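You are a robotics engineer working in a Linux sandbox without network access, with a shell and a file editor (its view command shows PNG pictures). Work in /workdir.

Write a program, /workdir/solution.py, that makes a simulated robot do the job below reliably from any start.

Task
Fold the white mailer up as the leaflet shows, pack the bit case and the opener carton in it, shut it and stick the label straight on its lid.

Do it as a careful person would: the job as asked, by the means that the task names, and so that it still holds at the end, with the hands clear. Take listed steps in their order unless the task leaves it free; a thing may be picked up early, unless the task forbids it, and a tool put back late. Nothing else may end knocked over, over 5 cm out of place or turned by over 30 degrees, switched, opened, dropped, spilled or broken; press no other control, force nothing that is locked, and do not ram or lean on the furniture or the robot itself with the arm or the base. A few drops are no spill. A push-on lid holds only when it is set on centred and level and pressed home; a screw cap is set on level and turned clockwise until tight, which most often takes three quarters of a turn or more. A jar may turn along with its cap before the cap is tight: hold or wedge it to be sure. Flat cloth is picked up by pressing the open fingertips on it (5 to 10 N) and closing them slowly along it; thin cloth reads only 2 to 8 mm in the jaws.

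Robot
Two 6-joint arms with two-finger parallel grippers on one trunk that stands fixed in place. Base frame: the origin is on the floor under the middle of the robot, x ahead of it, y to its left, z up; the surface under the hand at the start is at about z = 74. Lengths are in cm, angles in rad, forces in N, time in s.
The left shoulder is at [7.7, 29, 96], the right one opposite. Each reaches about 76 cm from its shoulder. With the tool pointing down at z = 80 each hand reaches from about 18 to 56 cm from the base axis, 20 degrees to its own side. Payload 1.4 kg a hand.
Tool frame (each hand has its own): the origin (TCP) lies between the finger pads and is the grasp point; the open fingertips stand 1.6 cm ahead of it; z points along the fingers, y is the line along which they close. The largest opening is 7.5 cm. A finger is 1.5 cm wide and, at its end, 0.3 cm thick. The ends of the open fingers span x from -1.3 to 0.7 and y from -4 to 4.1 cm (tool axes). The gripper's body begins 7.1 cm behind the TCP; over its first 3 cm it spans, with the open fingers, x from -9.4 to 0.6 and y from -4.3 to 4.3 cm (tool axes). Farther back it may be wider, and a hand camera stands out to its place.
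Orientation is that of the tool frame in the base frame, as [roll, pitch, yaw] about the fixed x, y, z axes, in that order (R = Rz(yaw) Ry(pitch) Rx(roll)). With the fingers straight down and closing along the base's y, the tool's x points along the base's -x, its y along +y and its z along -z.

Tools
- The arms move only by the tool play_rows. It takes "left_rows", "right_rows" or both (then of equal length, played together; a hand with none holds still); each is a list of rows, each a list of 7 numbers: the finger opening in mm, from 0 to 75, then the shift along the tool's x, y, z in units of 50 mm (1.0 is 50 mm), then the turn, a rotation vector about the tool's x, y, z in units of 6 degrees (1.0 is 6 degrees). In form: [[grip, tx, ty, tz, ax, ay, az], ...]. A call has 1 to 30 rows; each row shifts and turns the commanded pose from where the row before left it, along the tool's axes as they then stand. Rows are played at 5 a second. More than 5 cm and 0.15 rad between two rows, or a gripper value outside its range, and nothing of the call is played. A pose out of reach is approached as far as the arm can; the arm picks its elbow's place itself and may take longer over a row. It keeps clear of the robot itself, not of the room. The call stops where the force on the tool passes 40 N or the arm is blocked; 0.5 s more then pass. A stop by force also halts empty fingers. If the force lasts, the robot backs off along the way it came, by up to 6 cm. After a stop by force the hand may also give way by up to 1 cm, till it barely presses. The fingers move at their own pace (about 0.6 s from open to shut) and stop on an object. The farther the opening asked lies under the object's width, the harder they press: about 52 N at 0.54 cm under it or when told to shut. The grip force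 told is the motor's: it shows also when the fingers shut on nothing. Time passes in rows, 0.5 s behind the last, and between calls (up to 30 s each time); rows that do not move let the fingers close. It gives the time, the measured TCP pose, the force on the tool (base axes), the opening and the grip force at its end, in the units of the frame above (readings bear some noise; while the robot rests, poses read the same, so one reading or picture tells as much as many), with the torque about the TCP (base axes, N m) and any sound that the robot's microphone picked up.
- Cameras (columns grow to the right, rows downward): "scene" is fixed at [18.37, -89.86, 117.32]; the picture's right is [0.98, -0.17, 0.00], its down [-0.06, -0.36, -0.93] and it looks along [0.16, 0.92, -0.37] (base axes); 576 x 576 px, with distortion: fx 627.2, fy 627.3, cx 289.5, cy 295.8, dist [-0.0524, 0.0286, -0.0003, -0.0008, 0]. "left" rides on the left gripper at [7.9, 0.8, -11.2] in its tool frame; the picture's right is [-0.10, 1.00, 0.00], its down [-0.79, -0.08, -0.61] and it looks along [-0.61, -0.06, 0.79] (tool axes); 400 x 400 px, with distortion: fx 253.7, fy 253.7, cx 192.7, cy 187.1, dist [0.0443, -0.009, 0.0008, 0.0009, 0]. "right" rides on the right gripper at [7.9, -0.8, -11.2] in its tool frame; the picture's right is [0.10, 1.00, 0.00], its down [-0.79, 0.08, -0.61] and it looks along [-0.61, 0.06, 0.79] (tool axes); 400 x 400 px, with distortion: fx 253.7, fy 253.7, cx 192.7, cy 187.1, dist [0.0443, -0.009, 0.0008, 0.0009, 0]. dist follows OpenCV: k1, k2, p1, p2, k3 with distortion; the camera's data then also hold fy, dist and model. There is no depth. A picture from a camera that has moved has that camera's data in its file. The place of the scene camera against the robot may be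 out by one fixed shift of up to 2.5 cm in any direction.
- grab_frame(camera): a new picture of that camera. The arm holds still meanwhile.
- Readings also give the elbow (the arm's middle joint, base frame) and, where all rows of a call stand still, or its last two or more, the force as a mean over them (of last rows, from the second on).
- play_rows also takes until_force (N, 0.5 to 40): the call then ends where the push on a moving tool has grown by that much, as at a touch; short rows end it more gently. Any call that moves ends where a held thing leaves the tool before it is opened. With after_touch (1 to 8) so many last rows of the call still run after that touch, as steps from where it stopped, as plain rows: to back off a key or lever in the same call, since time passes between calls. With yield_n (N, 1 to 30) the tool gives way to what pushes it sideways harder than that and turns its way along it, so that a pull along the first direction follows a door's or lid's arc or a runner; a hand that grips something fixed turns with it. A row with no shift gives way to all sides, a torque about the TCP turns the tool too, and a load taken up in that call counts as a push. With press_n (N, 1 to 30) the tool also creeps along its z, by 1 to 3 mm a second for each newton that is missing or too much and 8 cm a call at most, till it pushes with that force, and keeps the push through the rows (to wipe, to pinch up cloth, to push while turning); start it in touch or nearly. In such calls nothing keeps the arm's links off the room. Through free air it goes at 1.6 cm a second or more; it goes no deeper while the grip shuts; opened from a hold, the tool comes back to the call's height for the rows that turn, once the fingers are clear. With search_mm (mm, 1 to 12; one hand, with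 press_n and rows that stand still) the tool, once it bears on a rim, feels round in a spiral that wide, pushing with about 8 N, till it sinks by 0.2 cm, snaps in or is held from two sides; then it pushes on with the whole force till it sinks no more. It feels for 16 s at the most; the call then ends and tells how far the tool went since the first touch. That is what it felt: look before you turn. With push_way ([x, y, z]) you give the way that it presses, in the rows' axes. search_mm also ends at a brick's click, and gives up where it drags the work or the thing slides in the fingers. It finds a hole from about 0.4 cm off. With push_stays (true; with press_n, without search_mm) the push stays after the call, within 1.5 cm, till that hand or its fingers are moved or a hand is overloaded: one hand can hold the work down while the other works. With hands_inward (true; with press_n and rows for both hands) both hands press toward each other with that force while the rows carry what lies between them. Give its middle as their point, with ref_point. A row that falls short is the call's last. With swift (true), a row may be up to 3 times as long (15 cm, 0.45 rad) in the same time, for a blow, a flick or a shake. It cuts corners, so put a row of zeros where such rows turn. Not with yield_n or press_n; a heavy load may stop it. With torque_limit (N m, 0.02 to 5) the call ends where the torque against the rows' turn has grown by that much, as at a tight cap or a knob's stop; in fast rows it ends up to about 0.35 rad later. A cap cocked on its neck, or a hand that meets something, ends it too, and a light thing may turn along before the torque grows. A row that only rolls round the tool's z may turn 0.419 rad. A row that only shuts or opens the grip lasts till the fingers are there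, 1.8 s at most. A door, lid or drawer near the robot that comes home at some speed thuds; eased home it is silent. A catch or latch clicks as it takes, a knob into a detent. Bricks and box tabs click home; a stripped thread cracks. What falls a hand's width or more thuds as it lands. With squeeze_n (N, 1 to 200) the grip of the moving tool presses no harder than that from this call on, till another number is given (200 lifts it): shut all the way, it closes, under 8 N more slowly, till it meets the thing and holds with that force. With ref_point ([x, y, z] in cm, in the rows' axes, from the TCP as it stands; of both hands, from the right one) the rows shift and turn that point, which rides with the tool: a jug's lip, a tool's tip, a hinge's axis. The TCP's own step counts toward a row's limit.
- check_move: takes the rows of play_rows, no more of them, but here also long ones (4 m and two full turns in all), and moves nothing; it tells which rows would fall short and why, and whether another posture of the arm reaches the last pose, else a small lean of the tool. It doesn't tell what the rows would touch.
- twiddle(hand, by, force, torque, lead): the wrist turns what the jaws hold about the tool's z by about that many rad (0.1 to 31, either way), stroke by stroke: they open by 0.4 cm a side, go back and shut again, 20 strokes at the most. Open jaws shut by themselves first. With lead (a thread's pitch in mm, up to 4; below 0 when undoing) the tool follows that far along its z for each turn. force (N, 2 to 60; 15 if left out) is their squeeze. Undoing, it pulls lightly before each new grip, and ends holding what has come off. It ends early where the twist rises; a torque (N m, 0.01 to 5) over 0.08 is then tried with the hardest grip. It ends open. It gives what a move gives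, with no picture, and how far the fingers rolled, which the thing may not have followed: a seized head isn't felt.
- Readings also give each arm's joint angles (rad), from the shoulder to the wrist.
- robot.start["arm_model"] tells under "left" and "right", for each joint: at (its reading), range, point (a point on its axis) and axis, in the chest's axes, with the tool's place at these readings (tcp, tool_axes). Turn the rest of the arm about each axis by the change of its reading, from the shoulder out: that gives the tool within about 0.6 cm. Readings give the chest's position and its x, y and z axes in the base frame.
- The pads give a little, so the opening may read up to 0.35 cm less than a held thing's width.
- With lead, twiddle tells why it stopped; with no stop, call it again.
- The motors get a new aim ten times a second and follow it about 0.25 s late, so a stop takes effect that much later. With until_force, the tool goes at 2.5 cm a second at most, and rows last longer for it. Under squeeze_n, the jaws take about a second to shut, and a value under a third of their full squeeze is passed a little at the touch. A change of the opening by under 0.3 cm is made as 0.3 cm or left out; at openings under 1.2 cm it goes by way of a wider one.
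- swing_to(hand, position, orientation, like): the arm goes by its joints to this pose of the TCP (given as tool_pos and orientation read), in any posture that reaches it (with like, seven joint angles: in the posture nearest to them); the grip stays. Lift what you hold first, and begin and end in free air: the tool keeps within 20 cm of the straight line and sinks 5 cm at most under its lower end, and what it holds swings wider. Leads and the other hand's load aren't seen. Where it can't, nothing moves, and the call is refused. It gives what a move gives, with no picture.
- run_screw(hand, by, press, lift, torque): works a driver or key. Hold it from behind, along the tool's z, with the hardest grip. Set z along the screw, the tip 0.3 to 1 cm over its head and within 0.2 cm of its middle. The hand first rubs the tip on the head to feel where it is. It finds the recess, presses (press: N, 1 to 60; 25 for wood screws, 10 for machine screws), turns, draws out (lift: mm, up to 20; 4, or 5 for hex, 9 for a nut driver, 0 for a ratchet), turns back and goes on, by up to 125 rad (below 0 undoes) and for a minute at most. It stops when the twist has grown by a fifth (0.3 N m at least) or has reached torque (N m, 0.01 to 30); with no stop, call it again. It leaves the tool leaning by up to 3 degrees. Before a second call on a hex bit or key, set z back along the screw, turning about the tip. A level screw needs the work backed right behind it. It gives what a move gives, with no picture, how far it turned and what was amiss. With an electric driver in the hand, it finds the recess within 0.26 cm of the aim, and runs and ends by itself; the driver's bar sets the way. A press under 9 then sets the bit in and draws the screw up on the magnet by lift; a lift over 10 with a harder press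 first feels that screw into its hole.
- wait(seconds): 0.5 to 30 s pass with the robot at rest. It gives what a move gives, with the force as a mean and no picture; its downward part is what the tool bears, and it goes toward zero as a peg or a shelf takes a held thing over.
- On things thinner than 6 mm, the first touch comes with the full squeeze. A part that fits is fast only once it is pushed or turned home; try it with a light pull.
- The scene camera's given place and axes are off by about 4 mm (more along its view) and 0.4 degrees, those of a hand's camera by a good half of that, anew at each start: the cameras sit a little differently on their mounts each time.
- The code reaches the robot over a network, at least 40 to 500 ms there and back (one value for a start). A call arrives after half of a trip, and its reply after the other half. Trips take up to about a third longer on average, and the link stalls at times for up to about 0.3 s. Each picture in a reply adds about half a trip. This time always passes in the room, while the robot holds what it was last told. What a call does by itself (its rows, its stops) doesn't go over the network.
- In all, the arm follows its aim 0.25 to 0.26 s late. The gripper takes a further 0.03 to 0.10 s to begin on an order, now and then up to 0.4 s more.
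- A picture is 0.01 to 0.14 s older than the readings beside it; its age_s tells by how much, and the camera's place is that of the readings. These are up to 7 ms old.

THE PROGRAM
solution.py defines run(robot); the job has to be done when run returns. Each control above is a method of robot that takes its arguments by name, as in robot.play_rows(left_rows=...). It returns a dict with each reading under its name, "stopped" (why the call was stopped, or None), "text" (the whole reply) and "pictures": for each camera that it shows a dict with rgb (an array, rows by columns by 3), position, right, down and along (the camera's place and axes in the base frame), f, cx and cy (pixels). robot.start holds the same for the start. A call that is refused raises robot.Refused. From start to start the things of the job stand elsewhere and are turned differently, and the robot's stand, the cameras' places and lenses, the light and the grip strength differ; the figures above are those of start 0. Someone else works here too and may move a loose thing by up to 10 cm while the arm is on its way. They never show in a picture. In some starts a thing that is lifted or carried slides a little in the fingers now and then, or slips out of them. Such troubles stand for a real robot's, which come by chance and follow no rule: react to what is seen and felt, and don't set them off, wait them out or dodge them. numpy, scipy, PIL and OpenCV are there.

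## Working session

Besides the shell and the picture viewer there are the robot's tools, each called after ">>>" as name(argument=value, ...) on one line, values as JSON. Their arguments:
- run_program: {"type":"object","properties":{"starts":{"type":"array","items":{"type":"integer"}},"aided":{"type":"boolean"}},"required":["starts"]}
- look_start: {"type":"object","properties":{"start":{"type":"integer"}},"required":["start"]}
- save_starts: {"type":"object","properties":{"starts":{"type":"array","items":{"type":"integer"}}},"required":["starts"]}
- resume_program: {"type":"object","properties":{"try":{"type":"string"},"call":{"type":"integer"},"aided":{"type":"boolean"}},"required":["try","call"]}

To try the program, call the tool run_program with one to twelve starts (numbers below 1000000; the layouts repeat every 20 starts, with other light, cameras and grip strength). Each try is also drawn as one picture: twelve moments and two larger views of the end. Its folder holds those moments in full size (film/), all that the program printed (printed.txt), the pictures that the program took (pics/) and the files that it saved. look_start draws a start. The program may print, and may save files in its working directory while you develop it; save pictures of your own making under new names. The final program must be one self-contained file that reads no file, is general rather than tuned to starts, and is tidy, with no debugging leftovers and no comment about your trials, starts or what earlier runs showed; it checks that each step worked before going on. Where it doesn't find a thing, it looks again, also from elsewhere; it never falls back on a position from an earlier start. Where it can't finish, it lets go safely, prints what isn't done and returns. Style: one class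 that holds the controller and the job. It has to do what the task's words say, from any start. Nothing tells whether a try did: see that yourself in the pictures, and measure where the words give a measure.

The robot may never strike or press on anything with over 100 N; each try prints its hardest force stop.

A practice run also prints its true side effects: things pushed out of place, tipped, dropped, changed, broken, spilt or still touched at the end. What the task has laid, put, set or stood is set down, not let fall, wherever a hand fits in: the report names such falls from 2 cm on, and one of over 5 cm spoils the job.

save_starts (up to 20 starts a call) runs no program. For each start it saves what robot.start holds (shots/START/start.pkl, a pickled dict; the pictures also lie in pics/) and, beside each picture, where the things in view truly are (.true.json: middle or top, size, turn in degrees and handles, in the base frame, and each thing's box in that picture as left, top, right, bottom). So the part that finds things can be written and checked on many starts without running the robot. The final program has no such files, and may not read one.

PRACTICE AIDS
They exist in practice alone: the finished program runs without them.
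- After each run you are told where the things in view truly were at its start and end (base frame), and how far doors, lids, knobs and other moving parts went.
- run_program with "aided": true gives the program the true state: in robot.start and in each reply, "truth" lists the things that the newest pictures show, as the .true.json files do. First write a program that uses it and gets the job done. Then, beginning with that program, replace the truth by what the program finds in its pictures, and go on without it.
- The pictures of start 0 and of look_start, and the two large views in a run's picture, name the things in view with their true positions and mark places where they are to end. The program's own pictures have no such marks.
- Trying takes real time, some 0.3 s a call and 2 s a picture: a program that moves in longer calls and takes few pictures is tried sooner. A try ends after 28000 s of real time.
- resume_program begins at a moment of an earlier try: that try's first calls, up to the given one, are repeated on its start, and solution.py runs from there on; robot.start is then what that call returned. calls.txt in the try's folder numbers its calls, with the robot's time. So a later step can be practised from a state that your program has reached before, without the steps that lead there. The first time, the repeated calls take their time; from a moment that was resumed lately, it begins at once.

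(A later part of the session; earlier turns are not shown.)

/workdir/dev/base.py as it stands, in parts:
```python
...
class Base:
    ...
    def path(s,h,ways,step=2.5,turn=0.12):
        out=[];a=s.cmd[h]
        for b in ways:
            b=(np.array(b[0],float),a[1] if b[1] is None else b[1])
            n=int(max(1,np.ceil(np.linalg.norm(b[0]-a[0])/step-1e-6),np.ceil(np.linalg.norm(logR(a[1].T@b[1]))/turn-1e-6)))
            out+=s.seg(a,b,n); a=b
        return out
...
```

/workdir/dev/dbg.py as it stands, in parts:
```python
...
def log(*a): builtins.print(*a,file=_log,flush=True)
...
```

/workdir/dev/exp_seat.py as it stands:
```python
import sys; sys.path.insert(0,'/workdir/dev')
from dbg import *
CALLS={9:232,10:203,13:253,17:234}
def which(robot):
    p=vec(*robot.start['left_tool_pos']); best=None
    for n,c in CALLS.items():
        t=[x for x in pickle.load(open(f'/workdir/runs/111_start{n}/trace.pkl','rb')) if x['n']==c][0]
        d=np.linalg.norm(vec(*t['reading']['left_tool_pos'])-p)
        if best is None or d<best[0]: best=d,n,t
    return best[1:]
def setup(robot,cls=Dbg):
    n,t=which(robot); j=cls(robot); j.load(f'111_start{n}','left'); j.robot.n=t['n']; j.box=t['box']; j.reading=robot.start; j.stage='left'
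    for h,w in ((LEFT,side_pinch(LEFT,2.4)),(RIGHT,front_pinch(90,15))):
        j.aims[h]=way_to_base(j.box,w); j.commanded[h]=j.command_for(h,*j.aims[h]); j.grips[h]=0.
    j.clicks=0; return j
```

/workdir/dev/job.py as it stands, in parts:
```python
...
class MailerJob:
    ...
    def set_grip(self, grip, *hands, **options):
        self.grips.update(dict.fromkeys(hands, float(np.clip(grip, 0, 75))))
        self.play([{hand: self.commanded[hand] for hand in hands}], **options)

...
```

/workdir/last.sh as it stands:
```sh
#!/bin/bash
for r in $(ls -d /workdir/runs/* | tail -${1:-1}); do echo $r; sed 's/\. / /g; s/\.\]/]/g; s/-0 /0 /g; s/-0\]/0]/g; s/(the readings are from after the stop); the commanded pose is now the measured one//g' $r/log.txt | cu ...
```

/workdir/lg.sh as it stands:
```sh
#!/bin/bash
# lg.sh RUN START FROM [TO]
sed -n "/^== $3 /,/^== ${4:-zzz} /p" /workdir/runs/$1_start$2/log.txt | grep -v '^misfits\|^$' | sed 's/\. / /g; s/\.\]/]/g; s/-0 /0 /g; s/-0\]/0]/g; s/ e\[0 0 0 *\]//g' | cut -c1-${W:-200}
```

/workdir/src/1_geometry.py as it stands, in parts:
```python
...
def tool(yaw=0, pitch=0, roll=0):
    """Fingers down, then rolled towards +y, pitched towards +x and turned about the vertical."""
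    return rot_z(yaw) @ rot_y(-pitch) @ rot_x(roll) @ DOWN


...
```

View /workdir/tmp/a.png

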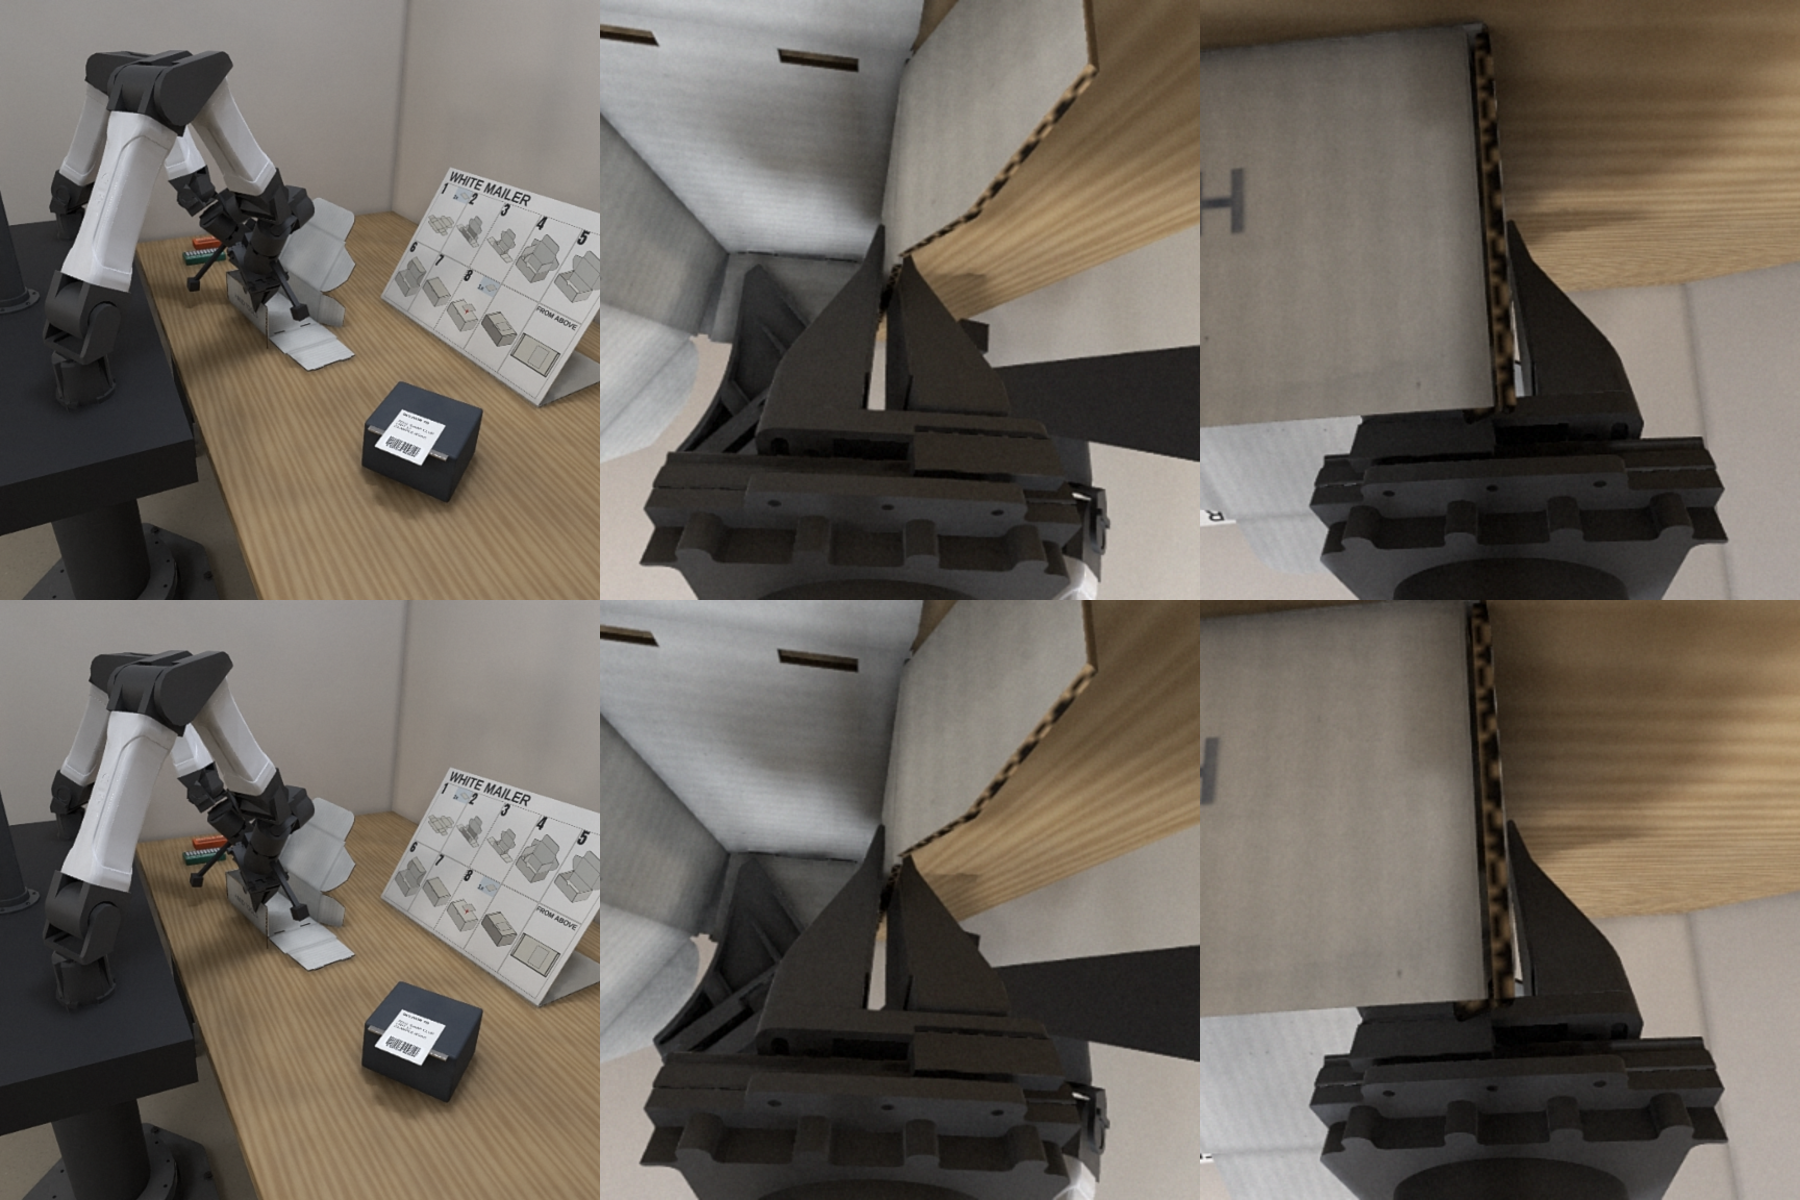

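```bash
cd /workdir && cat > solution.py <<'E'
import sys; sys.path.insert(0,'/workdir/dev')
from exp_seat import *
def run(robot):
    j=setup(robot); h=LEFT
    def w(z,x=3.3,p=44): return vec(x,9,z),tool(0,p)
    j.set_grip(13,h,squeeze_n=200)
    j.go(h,w(3,1,40),w(2.4),step=0.7)
    for g in (9.5,8.5):
        j.go(h,w(1.4),step=0.3)
        j.set_grip(g,h); log('   finger',j.reading['left_finger_force'])
        for z in np.arange(1.1,-1.5,-0.25):
            j.go(h,w(z),step=0.15); log('   finger',j.reading['left_finger_force'])
            if j.clicks>=2 or j.reading['left_contact_force'][2]>30: break
        j.go(h,w(1.4),step=0.3)
        j.set_grip(13,h)
        if j.clicks>=2: break
E
```

```text
(no output)
```

>>> resume_program(try="111_start9", call=232, aided=true)

```text
start 9: the program ran to its end; ended at 356 s after 10 calls; force stops 0; side effects: swap box front is still touched; picture: runs/116_start9/film.png
truly, at the start (base frame, cm): white mailer middle [33.1, -10.9, 74.1], turned -72.0 degrees; bit case middle [36.1, 20.3, 74.9], turned 162.0 degrees; white mailer inside top [33.5, -10.7, 74.3], turned -72.0 degrees; opener carton middle [46.6, 31.9, 74.9], turned 83.0 degrees; label middle [41.4, -47.6, 81.5], turned -55.0 degrees; white mailer left inner wall middle [27.1, 7.6, 74.1], turned to 0.0 degrees (shut 90.0, open 0.0); white mailer left wall top middle [28.1, 4.3, 74.1], turned to 0.0 degrees (shut 90.0, open 0.0); white mailer left outer wall middle [29.2, 1.0, 74.1], turned to -0.0 degrees (shut 90.0, open 0.0); white mailer right outer wall middle [37.1, -22.7, 74.1], turned to -0.0 degrees (shut 90.0, open 0.0); white mailer right back ear middle [44.7, -19.0, 74.1], turned to 0.0 degrees (shut 90.0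, open 0.0); white mailer right wall top middle [38.2, -26.0, 74.1], turned to 0.0 degrees (shut 90.0, open 0.0); white mailer left front ear middle [21.6, -2.7, 74.1], turned to -0.0 degrees (shut 90.0, open 0.0); white mailer back wall middle [41.3, -8.2, 74.1], turned to -0.0 degrees (shut 90.0, open 0.0); white mailer right front ear middle [28.7, -24.3, 74.1], turned to -0.0 degrees (shut 90.0, open 0.0); white mailer front wall middle [25.1, -13.5, 74.1], turned to 0.0 degrees (shut 90.0, open 0.0); white mailer left back ear middle [37.6, 2.6, 74.1], turned to 0.0 degrees (shut 90.0, open 0.0)
truly, at the end (base frame, cm): white mailer middle [40.8, 2.6, 74.1], turned -81.0 degrees; bit case middle [34.4, 34.8, 74.9], turned 180.0 degrees; white mailer inside top [41.2, 2.6, 74.3], turned -81.0 degrees; opener carton middle [40.2, 43.9, 74.9], turned 0.0 degrees; label middle [41.4, -47.6, 81.5], turned -55.0 degrees; white mailer left back ear middle [42.8, 12.0, 77.4], turned to 89.4 degrees (shut 90.0, open 0.0); white mailer left outer wall middle [39.4, 11.8, 77.3], turned to 89.6 degrees (shut 90.0, open 0.0); white mailer left inner wall middle [39.5, 11.1, 77.4], turned to 96.5 degrees (shut 90.0, open 0.0); white mailer left wall top middle [39.4, 11.5, 80.5], turned to 82.8 degrees (shut 90.0, open 0.0); white mailer left front ear middle [36.4, 11.0, 77.2], turned to 89.5 degrees (shut 90.0, open 0.0); white mailer front wall middle [35.4, 1.7, 77.3], turned to 89.7 degrees (shut 90.0, open 0.0); white mailer right front ear middle [36.0, -9.4, 77.2], turned to -28.3 degrees (shut 90.0, open 0.0); white mailer back wall middle [46.5, 3.4, 77.3], turned to 83.2 degrees (shut 90.0, open 0.0); white mailer right outer wall middle [42.7, -9.8, 74.2],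 turned to 0.4 degrees (shut 90.0, open 0.0); white mailer left lid wing middle [47.6, 14.2, 85.2], turned to 11.5 degrees (shut 90.0, open 0.0); white mailer right wall top middle [43.2, -13.2, 74.2], turned to 0.2 degrees (shut 90.0, open 0.0)
truly, parts that move: white mailer left inner wall turns from 90 (shut) to 0 (open) degrees: 0 at the start, 0 to 119.3 on the way, 96.5 at the end; white mailer left wall top turns from 90 (shut) to 0 (open) degrees: 0 at the start, 0 to 84 on the way, 82.8 at the end; white mailer left outer wall turns from 90 (shut) to 0 (open) degrees: -0 at the start, -0 to 90.4 on the way, 89.6 at the end; white mailer right outer wall turns from 90 (shut) to 0 (open) degrees: -0 at the start, -0 to 0.4 on the way, 0.4 at the end; white mailer right back ear turns from 90 (shut) to 0 (open) degrees: 0 at the start, 0 to 0 on the way, 0 at the end; white mailer right wall top turns from 90 (shut) to 0 (open) degrees: 0 at the start, 0 to 0.2 on the way, 0.2 at the end; white mailer left front ear turns from 90 (shut) to 0 (open) degrees: -0 at the start, -0 to 89.9 on the way, 89.5 at the end; white mailer back wall turns from 90 (shut) to 0 (open) degrees: -0 at the start, -0 to 83.2 on the way, 83.2 at the end
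```

```bash
cd /workdir && ./last.sh
```

```text
/workdir/runs/116_start9
233 [344] run:6 L[-0.7 8.8 2.7] e[0.3 -0.2 0.3] F[0 0 -2] o0.99 | front 90 back 82 Lfe 90 Lbe 90 Louter 90 Ltop 61 Linner 117 Rfe -28 box[0   0.2  0.1]
234 [346] run:7 L[3 8.8 2.4] e[-0.3 -0.2 0 ] F[-2 0 2] o1.31 | Ltop 59
235 [348] run:9 L[3.4 8.7 1.7] e[0.1 -0.3 0.3] F[-1 0 3] o1.31 | Linner 115
236 [349] run:10 L[3.4 8.9 1.6] e[0.1 -0.1 0.2] F[-4 2 4] o0.94 | Ltop 62 Linner 117
   finger 1.9
237 [350] run:12 L[3.4 8.9 1.5] e[0.1 -0.1 0.4] F[-2 -1 12] o0.94 | Ltop 70 Linner 110
   finger 1.6
238 [351] run:12 L[3.5 8.9 1.4] e[0.2 -0.1 0.6] F[-9 3 20] o0.94 | Ltop 75 Linner 105
   finger 2.1
239 [352] run:12 L[3.5 8.9 1.3] e[0.2 -0.1 0.7] F[-11 4 24] o0.94 | Ltop 80 Linner 101
   finger 2.2
240 [353] run:12 L[3.5 9 1.2] e[0.2 0 0.8] F[-15 4 30] o0.94 | Ltop 82 Linner 98 heard: click, click
   finger 2.3
241 [354] run:14 L[3.6 8.9 1.5] e[0.3 -0.1 0.1] F[-1 0 0] o0.94 | Ltop 84 Linner 96
242 [356] run:15 L[3.5 8.9 1.5] e[0.2 -0.1 0.1] F[1 -1 -2] o1.33 
```

```bash
cd /workdir && awk '/!!!! FAIL/{p=1} p' runs/111_start9/log.txt | sed 's/\. / /g; s/\.\]/]/g' | head -9 | cut -c1-190; echo; ./lg.sh 111 13 clear square | head -42 | cut -c1-210; echo; ./lg.sh 111 14 back | head -48 | cut -c1-170
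```

```text
!!!! FAIL fold the left side the left side wall does not lock ['fold_side:1481']
255 [368] back_out:981 L[-1 20.7 14.9] e[0 0 -0] F[-1 0 -2] o7.47 | box[-0.2 -0.2 -0.2]
256 [370] back_out:986 L[-1.9 23.6 21.1] e[0.1 0.1 -0.2] F[0 -1 -2] o7.47 
257 [371] back_out:981 R[-5.6 -4.2 3.5] e[0.1 0.2 0.3] F[0 0 1] o0.23 
258 [372] back_out:983 R[-5.6 -4.1 3.4] e[0 0.3 0.2] F[-2 -1 1] o2.74 
259 [374] back_out:986 R[-5.7 -8.3 14.9] e[0 0 -0.1] F[1 1 -1] o2.74 
260 [375] review:1776 L[-1.1 20.8 15.4] e[-0.1 -0.2 0.4] F[0 1 1] o7.47 R[-0.9 -20.8 15.3] e[0.1 0.2 0.3] F[-5 0 -1] o7.5 
263 LOOK review:1777 [40.8 2.7 9.6] Louter61 Ltop69 w0.03 321/387 ERR [0.2 -0.2 -0.3] Lbe+6 Louter+11 Ltop+32 Linner+27
264 [378] take_front_wall:1385 R[-5.6 -4.8 8.7] e[-0 -0.3 0 ] F[2 1 1] o7.5 | box[-0.2  0.2  0.3]

== clear call 19
20 [21] clear_table:1182 L[7.6 50.6 21.7] e[0.3 -0.1 0 ] F[5 1 1] o7.51 | box[0 0 0]
22 [24] clear_table:1182 L[6 34.2 11.6] e[0.3 0.2 0 ] F[-3 1 1] o7.51 
24 [25] clear_table:1182 L[2.9 34.6 11.6] e[-0.1 0 0 ] F[5 0 -1] o7.51 
found bit case [28.5 18.1 -9.8] error [-0.25, -0.34] -0.1 pictures 3
26 [28] clear_table:1182 L[7 50.5 21.7] e[-0.4 -0.1 0 ] F[5 0 2] o7.51 
28 [31] clear_table:1182 L[18 33.7 11.7] e[0.1 0.1 0.1] F[-8 0 -1] o7.51 
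found opener carton [45.4 14.2 13.7] error [-0.3, -0.23] 0.3 pictures 2
30 [34] pick:1146 L[1.9 34.5 11.6] e[-0.1 -0.1 0 ] F[6 0 -1] o7.51 
found bit case [ 28.6  18.2 -10 ] error [-0.22, -0.25] -0.3 pictures 1
32 [36] pick:1148 L[-0.9 34.8 3.3] e[0 0.1 0.1] F[0 0 2] o7.51 
34 [38] pick:1150 L[-1.1 34.7 0.7] e[-0.1 0 0 ] F[1 0 1] o7.51 
36 [41] pick:1152 L[-1 34.8 0.6] e[-0.1 0.1 -0.1] F[-1 0 -1] o4.78 
37 [42] pick:1154 L[-0.8 34.8 3.5] e[0.2 0 -0.2] F[0 0 -3] o4.78 
38 [45] clear_table:1191 L[11.7 51.5 3.4] e[0.3 -0.2 -0.3] F[-6 -1 0] o4.78 
40 [47] set_down:1171 L[11.1 51.5 0.7] e[0.2 -0.2 0.2] F[-2 -1 7] o4.78 
41 [48] set_down:1172 L[11 51.4 0.5] e[0.2 -0.2 -0.1] F[-4 -1 1] o5.77 
42 [49] set_down:1174 L[10.8 51.4 9.6] e[-0.1 -0.3 -0.4] F[2 0 -2] o5.77 
43 [52] pick:1146 L[17.5 33.6 11.7] e[0.1 0.1 0.1] F[5 0 -1] o7.48 
found opener carton [45.5 14.2 13.9] error [-0.16, -0.22] 0.6 pictures 1
45 [56] pick:1148 L[16.1 30.8 3.4] e[0 -0.1 0.2] F[-2 1 2] o7.48 
47 [58] pick:1150 L[16.1 30.7 0.7] e[0.1 -0.2 0 ] F[0 0 2] o7.48 
49 [61] pick:1152 L[16.1 30.8 0.7] e[0 -0.1 0 ] F[-2 1 2] o4.12 
50 [62] pick:1154 L[15.9 30.9 3.4] e[-0.1 0 -0.3] F[-3 0 -3] o4.12 
51 [66] clear_table:1191 L[11.3 60.2 3.6] e[0 0 -0.1] F[4 1 -1] o4.12 
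53 [67] set_down:1171 L[10.8 60.7 0.8] e[0.1 0.1 0.3] F[-1 0 9] o4.15  the left forearm leant on something, up to 20 N
54 [68] set_down:1172 L[10.7 60.6 0.7] e[0.1 0 0.1] F[-1 -1 1] o5.13 
55 [70] set_down:1174 L[10.6 60.6 5.2] F[1 -1 1] o5.13  !! stopped in row 4 (left hand): the arm was blocked; the commanded pose is now the measured one the left forearm leant on something, up to 15 N
!!!! FAIL make room a move was stopped (stopped in row 4 (left hand): the arm was blocked; the commanded pose is now the measured one) ['clear_table:1192', 'set_down:1174']
57 [71] back_out:981 L[10.6 60.6 5.2] F[0 0 1] o5.13 
58 [72] back_out:986 L[9.8 60.5 7.3] F[0 0 2] o5.13  !! stopped in row 3 (left hand): the arm was blocked; the commanded pose is now the measured one the left forearm leant on something, up to 14 N st
!!!! FAIL make room a move was stopped (stopped in row 3 (left hand): the arm was blocked; the commanded pose is now the measured one) ['let_go:1761', 'back_out:986']
60 [73] back_out:981 L[9.8 60.5 7.3] F[0 -2 2] o5.13 
61 [74] back_out:986 L[8.9 60.4 10.7] F[1 0 1] o5.13  !! stopped in row 4 (left hand): the arm was blocked; the commanded pose is now the measured one the left forearm leant on something, up to 15 N s
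!!!! FAIL make room a move was stopped (stopped in row 4 (left hand): the arm was blocked; the commanded pose is now the measured one) ['let_go:1761', 'back_out:986']
63 [75] back_out:981 L[8.9 60.3 10.7] F[1 0 0] o5.13 
64 [76] back_out:986 L[7.5 60.1 13.9] F[0 0 1] o5.13  !! stopped in row 4 (left hand): the arm was blocked; the commanded pose is now the measured one the left forearm leant on something, up to 12 N s
!!!! FAIL make room a move was stopped (stopped in row 4 (left hand): the arm was blocked; the commanded pose is now the measured one) ['let_go:1761', 'back_out:986']
66 [77] back_out:981 L[7.5 60.1 13.9] F[1 1 2] o5.13 
67 [78] back_out:986 L[6.5 59.9 17.2] F[2 0 1] o5.13  !! stopped in row 4 (left hand): the arm was blocked; the commanded pose is now the measured one the left forearm leant on something, up to 14 N s
!!!! FAIL make room a move was stopped (stopped in row 4 (left hand): the arm was blocked; the commanded pose is now the measured one) ['let_go:1761', 'back_out:986']
69 [79] back_out:981 L[6.5 59.9 17.2] F[1 0 1] o5.13 

== back call 108
109 [162] look_flat:1045 L[-1 21 14.8] e[0 0 -0.2] F[-1 0 -2] o7.5 R[-1 -21 14.9] e[0 0 -0.1] F[-1 1 -3] o7.48 | box[0 0 0]
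FLAT [28   0.2 -3.9] 
113 [168] lift_wing:1233 L[18.5 12.2 1.7] e[0.1 0.1 0 ] F[0 1 2] o4.49 
114 [170] lift_wing:1235 R[15.4 1.9 1.8] e[-0.1 -0.1 -0.3] F[-5 -2 2] o0.0 
115 [172] lift_wing:1235 R[15.6 1.9 0.4] e[0.1 -0.1 0.2] F[-2 -2 3] o0.0 
116 [174] lift_wing:1235 R[15.5 1.8 0 ] e[0 -0.2 -0.4] F[0 -2 17] o0.0 
117 [175] lift_wing:1237 L[18.5 12.1 0.4] e[0 0.1 0.6] F[-2 1 11] o4.49 
118 [178] lift_wing:1239 L[18.5 10.9 0.5] e[0 2 -0.1] F[-3 9 1] o4.55 
119 [181] lift_wing:1240 L[18.4 7.8 4.1] e[-0.1 0.2 -0.3] F[-1 0 -2] o4.49 | Lwing 9
120 [182] lift_wing:1243 L[18.3 12.6 5.3] e[-0.1 -0.1 -0.2] F[5 -1 -1] o4.49 
121 [184] lift_wing:1246 L[18.5 12.3 1.9] e[0.1 0 0.2] F[-2 1 2] o4.49 
122 [185] lift_wing:1237 L[18.5 12.2 0.4] e[0 0.2 0.5] F[-7 2 14] o4.49 
123 [188] lift_wing:1239 L[18.4 10.8 0.6] e[0 2.5 0.1] F[-4 11 6] o4.55 | Lwing 12
124 [191] lift_wing:1240 L[18.5 8.5 4.1] e[0 1.5 -0.3] F[-1 4 0] o4.52 | Lwing 60
125 [193] lift_wing:1243 L[18.3 12.7 5.3] e[-0.1 -0.1 -0.2] F[5 -2 -2] o4.49 | Lwing 29
126 [195] lift_wing:1248 R[13.7 2 5.6] e[0.2 0 0 ] F[5 3 -3] o0.0 
127 [198] raise_lid:1256 L[16 14.5 5 ] e[0 -0.2 0 ] F[-2 1 2] o7.5 
128 [202] raise_lid:1258 R[-3.6 -7.1 2.2] e[-0.1 -0.1 0 ] F[1 -1 2] o4.98 
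129 [204] raise_lid:1258 R[-3.4 -7 0.6] e[0.1 0 0.3] F[-1 -2 8] o4.97 
130 [205] raise_lid:1258 R[-3.4 -7.2 0.4] e[0.1 -0.2 -0.2] F[-2 -1 15] o4.97 
131 [206] raise_lid:1258 R[-3.5 -7.3 0.3] e[0 -0.3 -0.2] F[1 1 13] o4.98 
132 [210] raise_lid:1259 L[17.3 9.1 3.9] e[-0.2 0.1 0.1] F[-1 1 2] o7.5 
133 [213] raise_lid:1260 L[10.3 8.8 10.6] e[-0.1 -0.2 -0.2] F[4 1 -2] o7.5 
134 [216] raise_lid:1261 
135 [219] raise_lid:1262 L[17 5.8 4.5] e[-0.2 0 0.1] F[0 2 3] o7.5 | Lwing 12
136 [224] raise_lid:1263 L[0.4 6.4 12.1] e[0 -0.1 0 ] F[3 -1 0] o7.5 
137 [225] raise_lid:1265 L[1.6 6.5 12.3] F[-4 0 0] o5.0 
138 [227] raise_lid:1265 L[2.9 6.5 12.4] e[0.1 0 0 ] F[-3 0 0] o2.51 
139 [228] raise_lid:1265 L[4.2 6.5 12.5] e[0.1 0 -0.1] F[-4 1 -1] o0.0 | Lwing 22
!!!! FAIL fold the back wall the left hand missed the lid ['fold_back_wall:1302', 'raise_lid:1266']
141 [230] back_out:981 L[4.2 6.5 12.5] F[0 0 1] o0.0 
142 [232] back_out:986 L[3.8 11.4 16.9] e[0.1 -0.1 -0.5] F[1 -1 -1] o0.0 
143 [234] back_out:981 R[-3.4 -7 0.6] e[0.1 0.3 0.3] F[-2 -2 4] o4.98 
144 [236] back_out:986 R[-3.7 -12.1 15 ] e[-0.1 0.1 0 ] F[0 0 -3] o4.98 
145 [238] review:1776 L[-1 21 15.2] e[0 0 0.2] F[3 0 -1] o7.5 R[-0.9 -21 15.1] e[0.1 0 0.1] F[3 0 0] o7.48 
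148 LOOK review:1777 [28.1 0.3 -3.9] Lwing22 w0.02 400/439 ERR [-0.1 0.1 0 ] 
149 [242] look_flat:1045 L[-1.1 21 15.1] e[-0.1 0 0.1] F[-2 0 -1] o7.5 R[-1.2 -21 15.1] e[-0.2 0 0.1] F[-1 -1 0] o7.48 
FLAT [28.1  0.3 -3.9] 
153 [248] lift_wing:1233 L[18.5 12.2 1.9] e[0.1 0.2 0.2] F[0 0 2] o4.49 
154 [250] lift_wing:1235 R[15.4 2 2.1] e[-0.1 0 0 ] F[-3 -1 3] o0.0 
155 [252] lift_wing:1235 R[15.6 1.9 0.3] e[0.1 -0.1 0.1] F[-3 -3 5] o0.0 
156 [253] lift_wing:1235 R[15.5 1.8 -0.1] e[0 -0.2 -0.4] F[-3 -4 20] o0.0 
157 [255] lift_wing:1237 L[18.4 12 0.3] e[0 0 0.5] F[-8 3 16] o4.49 | Lwing 12
158 [258] lift_wing:1239 L[18.5 10.5 0.5] e[0 1.7 0.1] F[-4 9 8] o4.55 | Lwing 23
159 [261] lift_wing:1240 L[18.4 8.1 4 ] e[0 0.6 -0.4] F[-3 2 -2] o4.51 | Lwing 65
160 [262] lift_wing:1243 L[18.3 12.8 5.4] e[-0.2 0.1 -0.1] F[6 -2 -2] o4.49 | Lwing 31
161 [263] lift_wing:1246 L[18.4 12.3 1.8] e[0 0.1 0.1] F[0 0 2] o4.49 
```

```bash
cd /workdir && wc -l src/* && cat src/1_geometry.py
```

```text
  372 src/1_geometry.py
  400 src/2_vision.py
  349 src/3_control.py
  670 src/4_steps.py
 1791 total
"""Fold a roll-end mailer, pack it, shut it and label it, with two arms.

Lengths are in cm and angles in degrees; joint angles and rotation vectors are in rad.
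A frame is (x, y, yaw) on the table top. The box frame lies under the middle of the mailer's floor,
with X towards the lid and Y to the left.
A way is a fingertip pose: (position, tool axes) or (position, tool axes, force to exert).
"""
import itertools

import cv2
import numpy as np
from scipy.ndimage import map_coordinates
from scipy.optimize import least_squares
from scipy.spatial.transform import Rotation

LEFT, RIGHT = HANDS = ('left', 'right')
SIDE = {LEFT: 1, RIGHT: -1}
OTHER = {LEFT: RIGHT, RIGHT: LEFT}
TABLE = 74.0
ORIGIN = np.zeros(3)
EX, EY, EZ = np.eye(3)


# ---------------------------------------------------------------- rotations and frames

def vec(*values):
    return np.array(values, float)


def sin(angle):
    return np.sin(np.radians(angle))


def cos(angle):
    return np.cos(np.radians(angle))


def rotation(vector):
    return cv2.Rodrigues(np.array(vector, float))[0]


def rotation_vector(matrix):
    return Rotation.from_matrix(matrix).as_rotvec()


def rot_x(angle):
    return rotation(EX * np.radians(angle))


def rot_y(angle):
    return rotation(EY * np.radians(angle))


def rot_z(angle):
    return rotation(EZ * np.radians(angle))


def wrap(angle, period=360):
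    return (angle + period / 2) % period - period / 2


def to_base(frame, points):
    return np.asarray(points, float) @ rot_z(frame[2]).T + (frame[0], frame[1], TABLE)


def to_frame(frame, points):
    return (np.asarray(points, float) - (frame[0], frame[1], TABLE)) @ rot_z(frame[2])


def way_to_base(frame, way):
    turn = rot_z(frame[2])
    return to_base(frame, way[0]), turn @ way[1], turn @ (way[2] if len(way) > 2 else ORIGIN)


def blend(a, b, part):
    """The pose, with its force if it has one, that lies the given part of the way from a to b."""
    axes = a[1] @ rotation(part * rotation_vector(a[1].T @ b[1]))
    return (a[0] + part * (b[0] - a[0]), axes, *(f + part * (g - f) for f, g in zip(a[2:], b[2:])))


def gap(a, b):
    """Distance and turn (rad) between two poses."""
    return np.linalg.norm(b[0] - a[0]), np.linalg.norm(rotation_vector(a[1].T @ b[1]))


# ---------------------------------------------------------------- the arms

DOWN = np.diag([-1.0, 1.0, -1.0])
TIP = vec(0, 0, 1.6)
WRIST_TO_TCP = vec(4.405, 0, 16.63)
JOINT_RANGE = np.array([[-2.583, 3.019], [-1.536, 2.059], [0.035, 3.054],
                        [-1.536, 1.536], [0.035, 3.107], [-2.059, 2.059]])
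JOINT_STIFFNESS = vec(200, 300, 250, 30, 15, 15)    # N m / rad
LINK_MASS = vec(1.4, 1.0, 0.45, 0.4, 0.6)           # kg
JOINT_SAG = vec(0, 0.0007, 0.0006, 0.009, 0.014, 0.002)     # rad / N m, unseen by the motors
# The shift by which an arm makes up for the zero errors of its three wrist joints: fixed part, then per rad.
WRIST_TRIM = np.array([[0.5, 23, -4.6, -0.6], [-0.4, 0.6, -13.2, 4], [0.1, -3.4, 1.1, 0.6]])
# Spread of an arm's errors: joint zeros, camera shift and turn, sag per N m, base shift and turn.
ERROR_SPREAD = np.r_[np.radians([0.5, 0.5, 0.5, 3.5, 2, 2.5]), [0.2] * 3, [0.003] * 3,
                     [0.0005] * 3, [0.004] * 3, [0.35] * 3, [0.006] * 3]


def shoulder(hand):
    return vec(6, 30 * SIDE[hand], 96)


def forward(hand, q):
    """TCP, tool axes, and a point and the direction of each joint's axis."""
    side = SIDE[hand]
    swing = rotation(-side * q[0] * EZ)
    upper = swing @ rotation(q[1] * EY)
    lower = swing @ rotation((q[1] + q[2] - np.pi / 2) * EY)
    link = swing @ rotation((q[1] + q[2] + q[3] - np.pi) * EY)
    wrist = link @ rotation(side * (q[4] - np.pi / 2) * EX)
    axes = wrist @ rotation(side * q[5] * EZ) @ DOWN
    points = np.cumsum([shoulder(hand), 2 * swing[:, 0], 26.4 * upper[:, 2], lower @ (24.5, 0, 6),
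                        -7.4 * link[:, 2], ORIGIN], axis=0)
    directions = np.array([-side * EZ, *[swing[:, 1]] * 3, side * link[:, 0], side * wrist[:, 2]])
    return points[5] + axes @ WRIST_TO_TCP, axes, points, directions


def inverse(hand, tcp, axes):
    """Joint angles for a pose, and how far they stay from the nearest limit (negative: out of reach)."""
    side = SIDE[hand]
    wrist = tcp - axes @ WRIST_TO_TCP - shoulder(hand)
    swing = np.arctan2(wrist[1], wrist[0])
    m = rotation(-swing * EZ) @ axes @ DOWN
    pitch = np.arctan2(m[0, 2], m[2, 2])
    out = np.hypot(wrist[0], wrist[1]) - 2 + 7.4 * np.sin(pitch)
    up = wrist[2] + 7.4 * np.cos(pitch)
    upper, lower = 26.4, np.hypot(24.5, 6)
    stretch = (out ** 2 + up ** 2 - upper ** 2 - lower ** 2) / (2 * upper * lower)
    bend = np.arccos(np.clip(stretch, -1, 1))
    lift = np.arctan2(out, up) - np.arctan2(lower * np.sin(bend), upper + lower * np.cos(bend))
    elbow = bend - np.arctan2(24.5, 6) + np.pi / 2
    q = vec(-side * swing, lift, elbow, pitch - lift - elbow + np.pi,
            np.pi / 2 - side * np.arcsin(np.clip(m[1, 2], -1, 1)), side * np.arctan2(m[1, 0], m[1, 1]))
    slack = min((q - JOINT_RANGE[:, 0]).min(), (JOINT_RANGE[:, 1] - q).min(), bend - 0.25 - max(stretch - 1, 0))
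    return q, slack


def trunk_gap(tcp, axes):
    """How far the hand's camera and wrist stay from the robot's own foot."""
    points = tcp + np.array([(7.9, 0, -11.2), (-4.4, 0, -16.6), (-4.4, 0, -21)]) @ axes.T
    return np.maximum(points[:, 0] - 16, points[:, 2] - 86.5).min() - 3


def gravity_torques(hand, q):
    _, axes, points, directions = forward(hand, q)
    centres = np.vstack([(points[1:4] + points[2:5]) / 2, points[4] + [axes @ (0, 0, 2), axes @ (0.5, 0, 9)]])
    levers = np.cross(centres[None] - points[:, None], -0.0981 * EZ)
    carried = np.arange(1, 6)[None] >= np.arange(6)[:, None]
    return (np.einsum('jlk,jk->jl', levers, directions) * carried) @ LINK_MASS


def true_pose(hand, q, torques, errors):
    """Where the TCP really is at these joint readings."""
    tcp, axes, points, _ = forward(hand, q + errors[:6] + (JOINT_SAG + errors[12:18]) * torques)
    trim = WRIST_TRIM @ np.r_[1, errors[3:6]] * (1, SIDE[hand], 1)
    stretch = (points[3] - points[1]) / 51.7
    tcp = tcp - stretch * 0.027 * trim[0] ** 2 / max(1 - stretch @ stretch, 0.05)    # the trim fails at full reach
    pivot, lean = vec(35, 0, TABLE), rotation(errors[21:24] + (0.0065 * SIDE[hand], -0.017, 0))
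    return lean @ (tcp - pivot) + pivot + trim + errors[18:21], lean @ axes


# ---------------------------------------------------------------- the mailer

CARD = 0.26
FLOOR_X, WALL, LID = 5.4, 6.32, 10.43
LID_TOP = WALL + CARD / 2
SIZES = {'bit case': vec(10, 4.8, 1.9), 'opener carton': vec(12.8, 4.2, 1.8), 'label': vec(8, 5.8, 0)}
LABEL_HEIGHT = 7.5
LABEL_PLACE = vec(0, -1.75, LID_TOP)


def mailer_panels():
    """For each panel of the flat blank: its parent, a point and the direction of its crease, its outline."""
    def whole(half):
        return np.array(half + [(x, -y) for x, y in half[::-1]])

    panels = {
        'floor': (None, None, None, whole([(-5.4, 9.33), (5.4, 9.33)])),
        'front': ('floor', vec(-5.4, 0, 0), EY, whole([(-11.6, 9), (-5.4, 9)])),
        'back': ('floor', vec(5.4, 0, 0), -EY, whole([(5.4, 9), (11.72, 9)])),
        'lid': ('back', vec(11.72, 0, 0), -EY, whole([(11.72, 8.15), (22.15, 8.15)])),
        'tuck': ('lid', vec(22.15, 0, 0), -EY,
                 whole([(22.15, 7.75), (25.6, 7.75), (26.7, 7.45), (27.55, 6.6), (27.85, 5.5)]))}
    flaps = {
        'front ear': ('front', [(-11.45, 9), (-11.35, 11.3), (-9.95, 13.75), (-6.1, 13.75), (-5.75, 13.4),
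                                (-5.75, 9)]),
        'back ear': ('back', [(5.75, 9), (5.75, 13.4), (6.1, 13.75), (9.95, 13.75), (11.4, 11.4), (11.55, 9)]),
        'wing': ('lid', [(12.05, 8.15), (12.05, 9), (12.35, 9.9), (13.1, 11), (14.4, 12.2), (16.5, 13.5),
                         (19.6, 13.5), (21.55, 8.15)]),
        'outer': ('floor', [(-5.55, 9.33), (-5.55, 15.65), (5.55, 15.65), (5.55, 9.33)]),
        'top': ('{} outer', [(-5.2, 15.65), (-5.2, 16.32), (5.2, 16.32), (5.2, 15.65)]),
        'inner': ('{} top', [(-5.2, 16.32), (-4.85, 22.25), (4.85, 22.25), (5.2, 16.32)])}
    for hand, side in SIDE.items():
        for name, (parent, outline) in flaps.items():
            panels[f'{hand} {name}'] = (parent.format(hand), vec(0, side * outline[0][1], 0), side * EX,
                                        np.array(outline)[::side] * (1, side))
    return panels


PANELS = mailer_panels()


def panel_poses(folds):
    """For each panel, the turn and shift that take it from the flat blank to the given folds."""
    poses = {'floor': (np.eye(3), ORIGIN)}
    for name, (parent, point, direction, _) in PANELS.items():
        if parent:
            turn, shift = poses[parent]
            fold, crease = rotation(direction * np.radians(folds.get(name, 0))), point + EZ * CARD / 2
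            poses[name] = turn @ fold, turn @ (crease - fold @ crease) + shift
    return poses


def placed_height(folds, name):
    """How high the highest corner of a panel stands."""
    turn, shift = panel_poses(folds)[name]
    return (PANELS[name][3] @ turn[2, :2] + shift[2]).max()


# ---------------------------------------------------------------- ways round the mailer

def tool(yaw=0, pitch=0, roll=0):
    """Fingers down, then rolled towards +y, pitched towards +x and turned about the vertical."""
    return rot_z(yaw) @ rot_y(-pitch) @ rot_x(roll) @ DOWN


def sided(hand, point, yaw=0, pitch=0, roll=0):
    """A way that is given for the left hand, mirrored if it is for the right."""
    side = SIDE[hand]
    return vec(*point) * (1, side, 1), tool(side * yaw, pitch, side * roll)


def shifted(way, x=0, y=0, z=0):
    return (way[0] + vec(x, y, z), *way[1:])


def pushing(way, force):
    return way[0], way[1], -force * EZ


def by_finger(way, finger, grip):
    """The way that puts the inner face of one finger (+1 or -1 along the tool's y) at this way's point."""
    return (way[0] - way[1][:, 1] * finger * grip / 20, *way[1:])


def slope(angle):
    """Direction that rises from +X by this angle; slope(angle + 90) is a panel's inside."""
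    return vec(cos(angle), 0, sin(angle))


def lid_crease(back):
    return vec(FLOOR_X, 0, CARD / 2) + WALL * slope(back)


def lid_lift(angle, grip=75, by_wing=False):
    """The left hand's lower finger under the lid or its wing; the lid rises in line with the back wall."""
    radius, y, pitch, tilt = (np.interp(angle, [0, 15, 30, 45, 60, 75], values) for values in (
        [11.6, 11.5, 11.5, 11.8, 12.3, 12.5], [7, 7, 7, 6.8, 6.6, 6.5],
        [112, 105, 92, 78, 60, 45], [-22, -18, -14, -10, -4, 0]))
    if by_wing:
        radius, y, tilt = 11.6, 10.3, -22
    point = vec(FLOOR_X, y, CARD / 2) + radius * slope(angle)
    return by_finger((point, rot_y(90 - angle) @ tool(-90, pitch) @ rot_x(tilt)), 1, grip)


def lid_pinch(back, lid, force=0):
    """The left hand's pinch on the lid; both angles are taken from the table."""
    return pushing((lid_crease(back) + 6.2 * slope(lid) + 6.5 * EY, rot_y(90 - lid) @ tool(-90, 45)), force)


def back_push(angle, force=0, off=0.5):
    """The right fingertips on the outside of the back wall."""
    point = vec(FLOOR_X, -2.5, CARD / 2) + 5.2 * slope(angle) - off * slope(angle + 90)
    return point, tool(90, 22, 12) if off < 2 else tool(80, 30, 10), force * vec(-0.25, 0, -0.97)


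def front_push(angle, force=0, radius=5.0):
    """The right fingertips on the outside of the front wall."""
    point = vec(-FLOOR_X, -5.5, CARD / 2) + radius * slope(180 - angle) + 0.5 * slope(270 - angle)
    axes = tool(90, np.interp(angle, [25, 110], [25, 32]), np.interp(angle, [25, 80, 150], [-36, -20, -10]))
    return point, axes, force * vec(0.28, 0, -0.96)


def front_pinch(angle, force=0, radius=3.2, pitch=35, y=-4.5):
    """The right hand's pinch on the front wall."""
    point = vec(-FLOOR_X, y, CARD / 2) + radius * slope(180 - angle)
    return pushing((point, rot_y(angle - 90) @ tool(90, pitch)), force)


def side_pinch(hand, z=3.0, force=0, y=9.0, roll=0):
    """A pinch from above on the hand's own double side wall."""
    return pushing((vec(-1, SIDE[hand] * y, z), rot_x(SIDE[hand] * roll) @ tool(0, 33)), force)


def ear_point(hand, wall, angle, upright):
    """A point just outside the end of an ear of the 'front' or 'back' wall."""
    ear = f'{hand} {wall} ear'
    turn, shift = panel_poses({wall: upright, ear: angle})[ear]
    return turn @ (7.4 if wall == 'back' else -7.4, SIDE[hand] * 12.6, -0.6) + shift


def flap_push(hand, y, z, pitch, roll, grip=0, x=-1.5):
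    """The finger nearer to the box under or against the long side flap."""
    return by_finger(sided(hand, (x, y + 0.3, z), 0, pitch, roll), -SIDE[hand], grip)


def astride(hand, inner, outer):
    """The way and the grip that put the fingertips at these (y, z) on both sides of a side wall."""
    span, middle = np.subtract(outer, inner), np.add(inner, outer) / 2
    roll = np.degrees(np.arctan2(span[1], span[0]))
    return side_pinch(hand, middle[1], y=middle[0], roll=roll), 10 * np.hypot(*span)


def tuck_pinch(back, lid, tuck, radius=2.2, y=-3.5):
    """The right hand's pinch on the tuck flap."""
    point = lid_crease(back) + LID * slope(lid) + radius * slope(lid + tuck) + y * EY
    return point, rot_y(90 - lid - tuck) @ tool(90, 46)


def wing_pinch(hand, back, lid, wing, depth=1.8, aside=0, along=5.3):
    """A pinch on the hand's own lid wing."""
    side = SIDE[hand]
    point = lid_crease(back) + along * slope(lid) + depth * sin(wing) * slope(lid + 90)
    point[1] = side * (8.15 + aside + depth * cos(wing))
    return point, rot_y(-lid) @ rot_x(side * (wing - 90)) @ tool(0, -3)


def wing_clamp(hand, back, lid, y, over, grip=None):
    """The way and the grip with one finger behind the lid and one on its wing, `over` above the lid."""
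    side, skew = SIDE[hand], np.interp(lid, [80, 115], [12, 0])
    if grip is None:
        grip = 10 * ((8.15 - y) * sin(skew) + (over + 0.2) * cos(skew))
    finger = lid_crease(back) + 4.8 * slope(lid) + over * slope(lid + 90) + side * y * EY
    across = cos(skew) * slope(lid + 90) - side * sin(skew) * EY
    return (finger - grip / 20 * across, rot_y(90 - lid) @ rot_z(side * skew) @ tool(-90 * side, 73)), grip


def lid_push(back, lid, force=0, off=0.6):
    """The left fingertips on the outside of the lid."""
    point = lid_crease(back) + 8 * slope(lid) - off * slope(lid + 90) + 1.2 * EY
    return pushing((point, tool(-90, 45)), force)


def tuck_push(back, lid, tuck, radius=3.8):
    """The right fingertips on the outside of the tuck flap."""
    angle = lid + tuck
    off = np.interp(angle, [180, 250], [0.6, 0.45])
    point = lid_crease(back) + LID * slope(lid) + radius * slope(angle) - off * slope(angle + 90) - 1.2 * EY
    return point, rot_y(-np.interp(angle, [190, 240], [0, 15])) @ tool(90, 45)


def lid_touch(hand, x, y=0, z=0, force=0):
    """The fingertips on the shut lid, this far from the middle of the label's place."""
    return pushing((LABEL_PLACE + (x, y, z + 0.4), tool(-90 * SIDE[hand], 46)), force)


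def label_axes(droop, skew):
    """Fingers along +X, closing up and down, then turned by skew and pointed down by droop."""
    return rot_y(droop) @ rot_z(skew) @ np.array([EY, EZ, EX]).T


def label_way(droop, hold, height):
    """The way, this high over the lid, that puts the label's far end in its place; hold is the grip's frame on it."""
    end = SIZES['label'][0] / 2
    x = end - np.sqrt((end - hold[0]) ** 2 - min(height, (end - hold[0]) * sin(droop)) ** 2)
    return LABEL_PLACE + (x, hold[1], height), label_axes(droop, hold[2])
```

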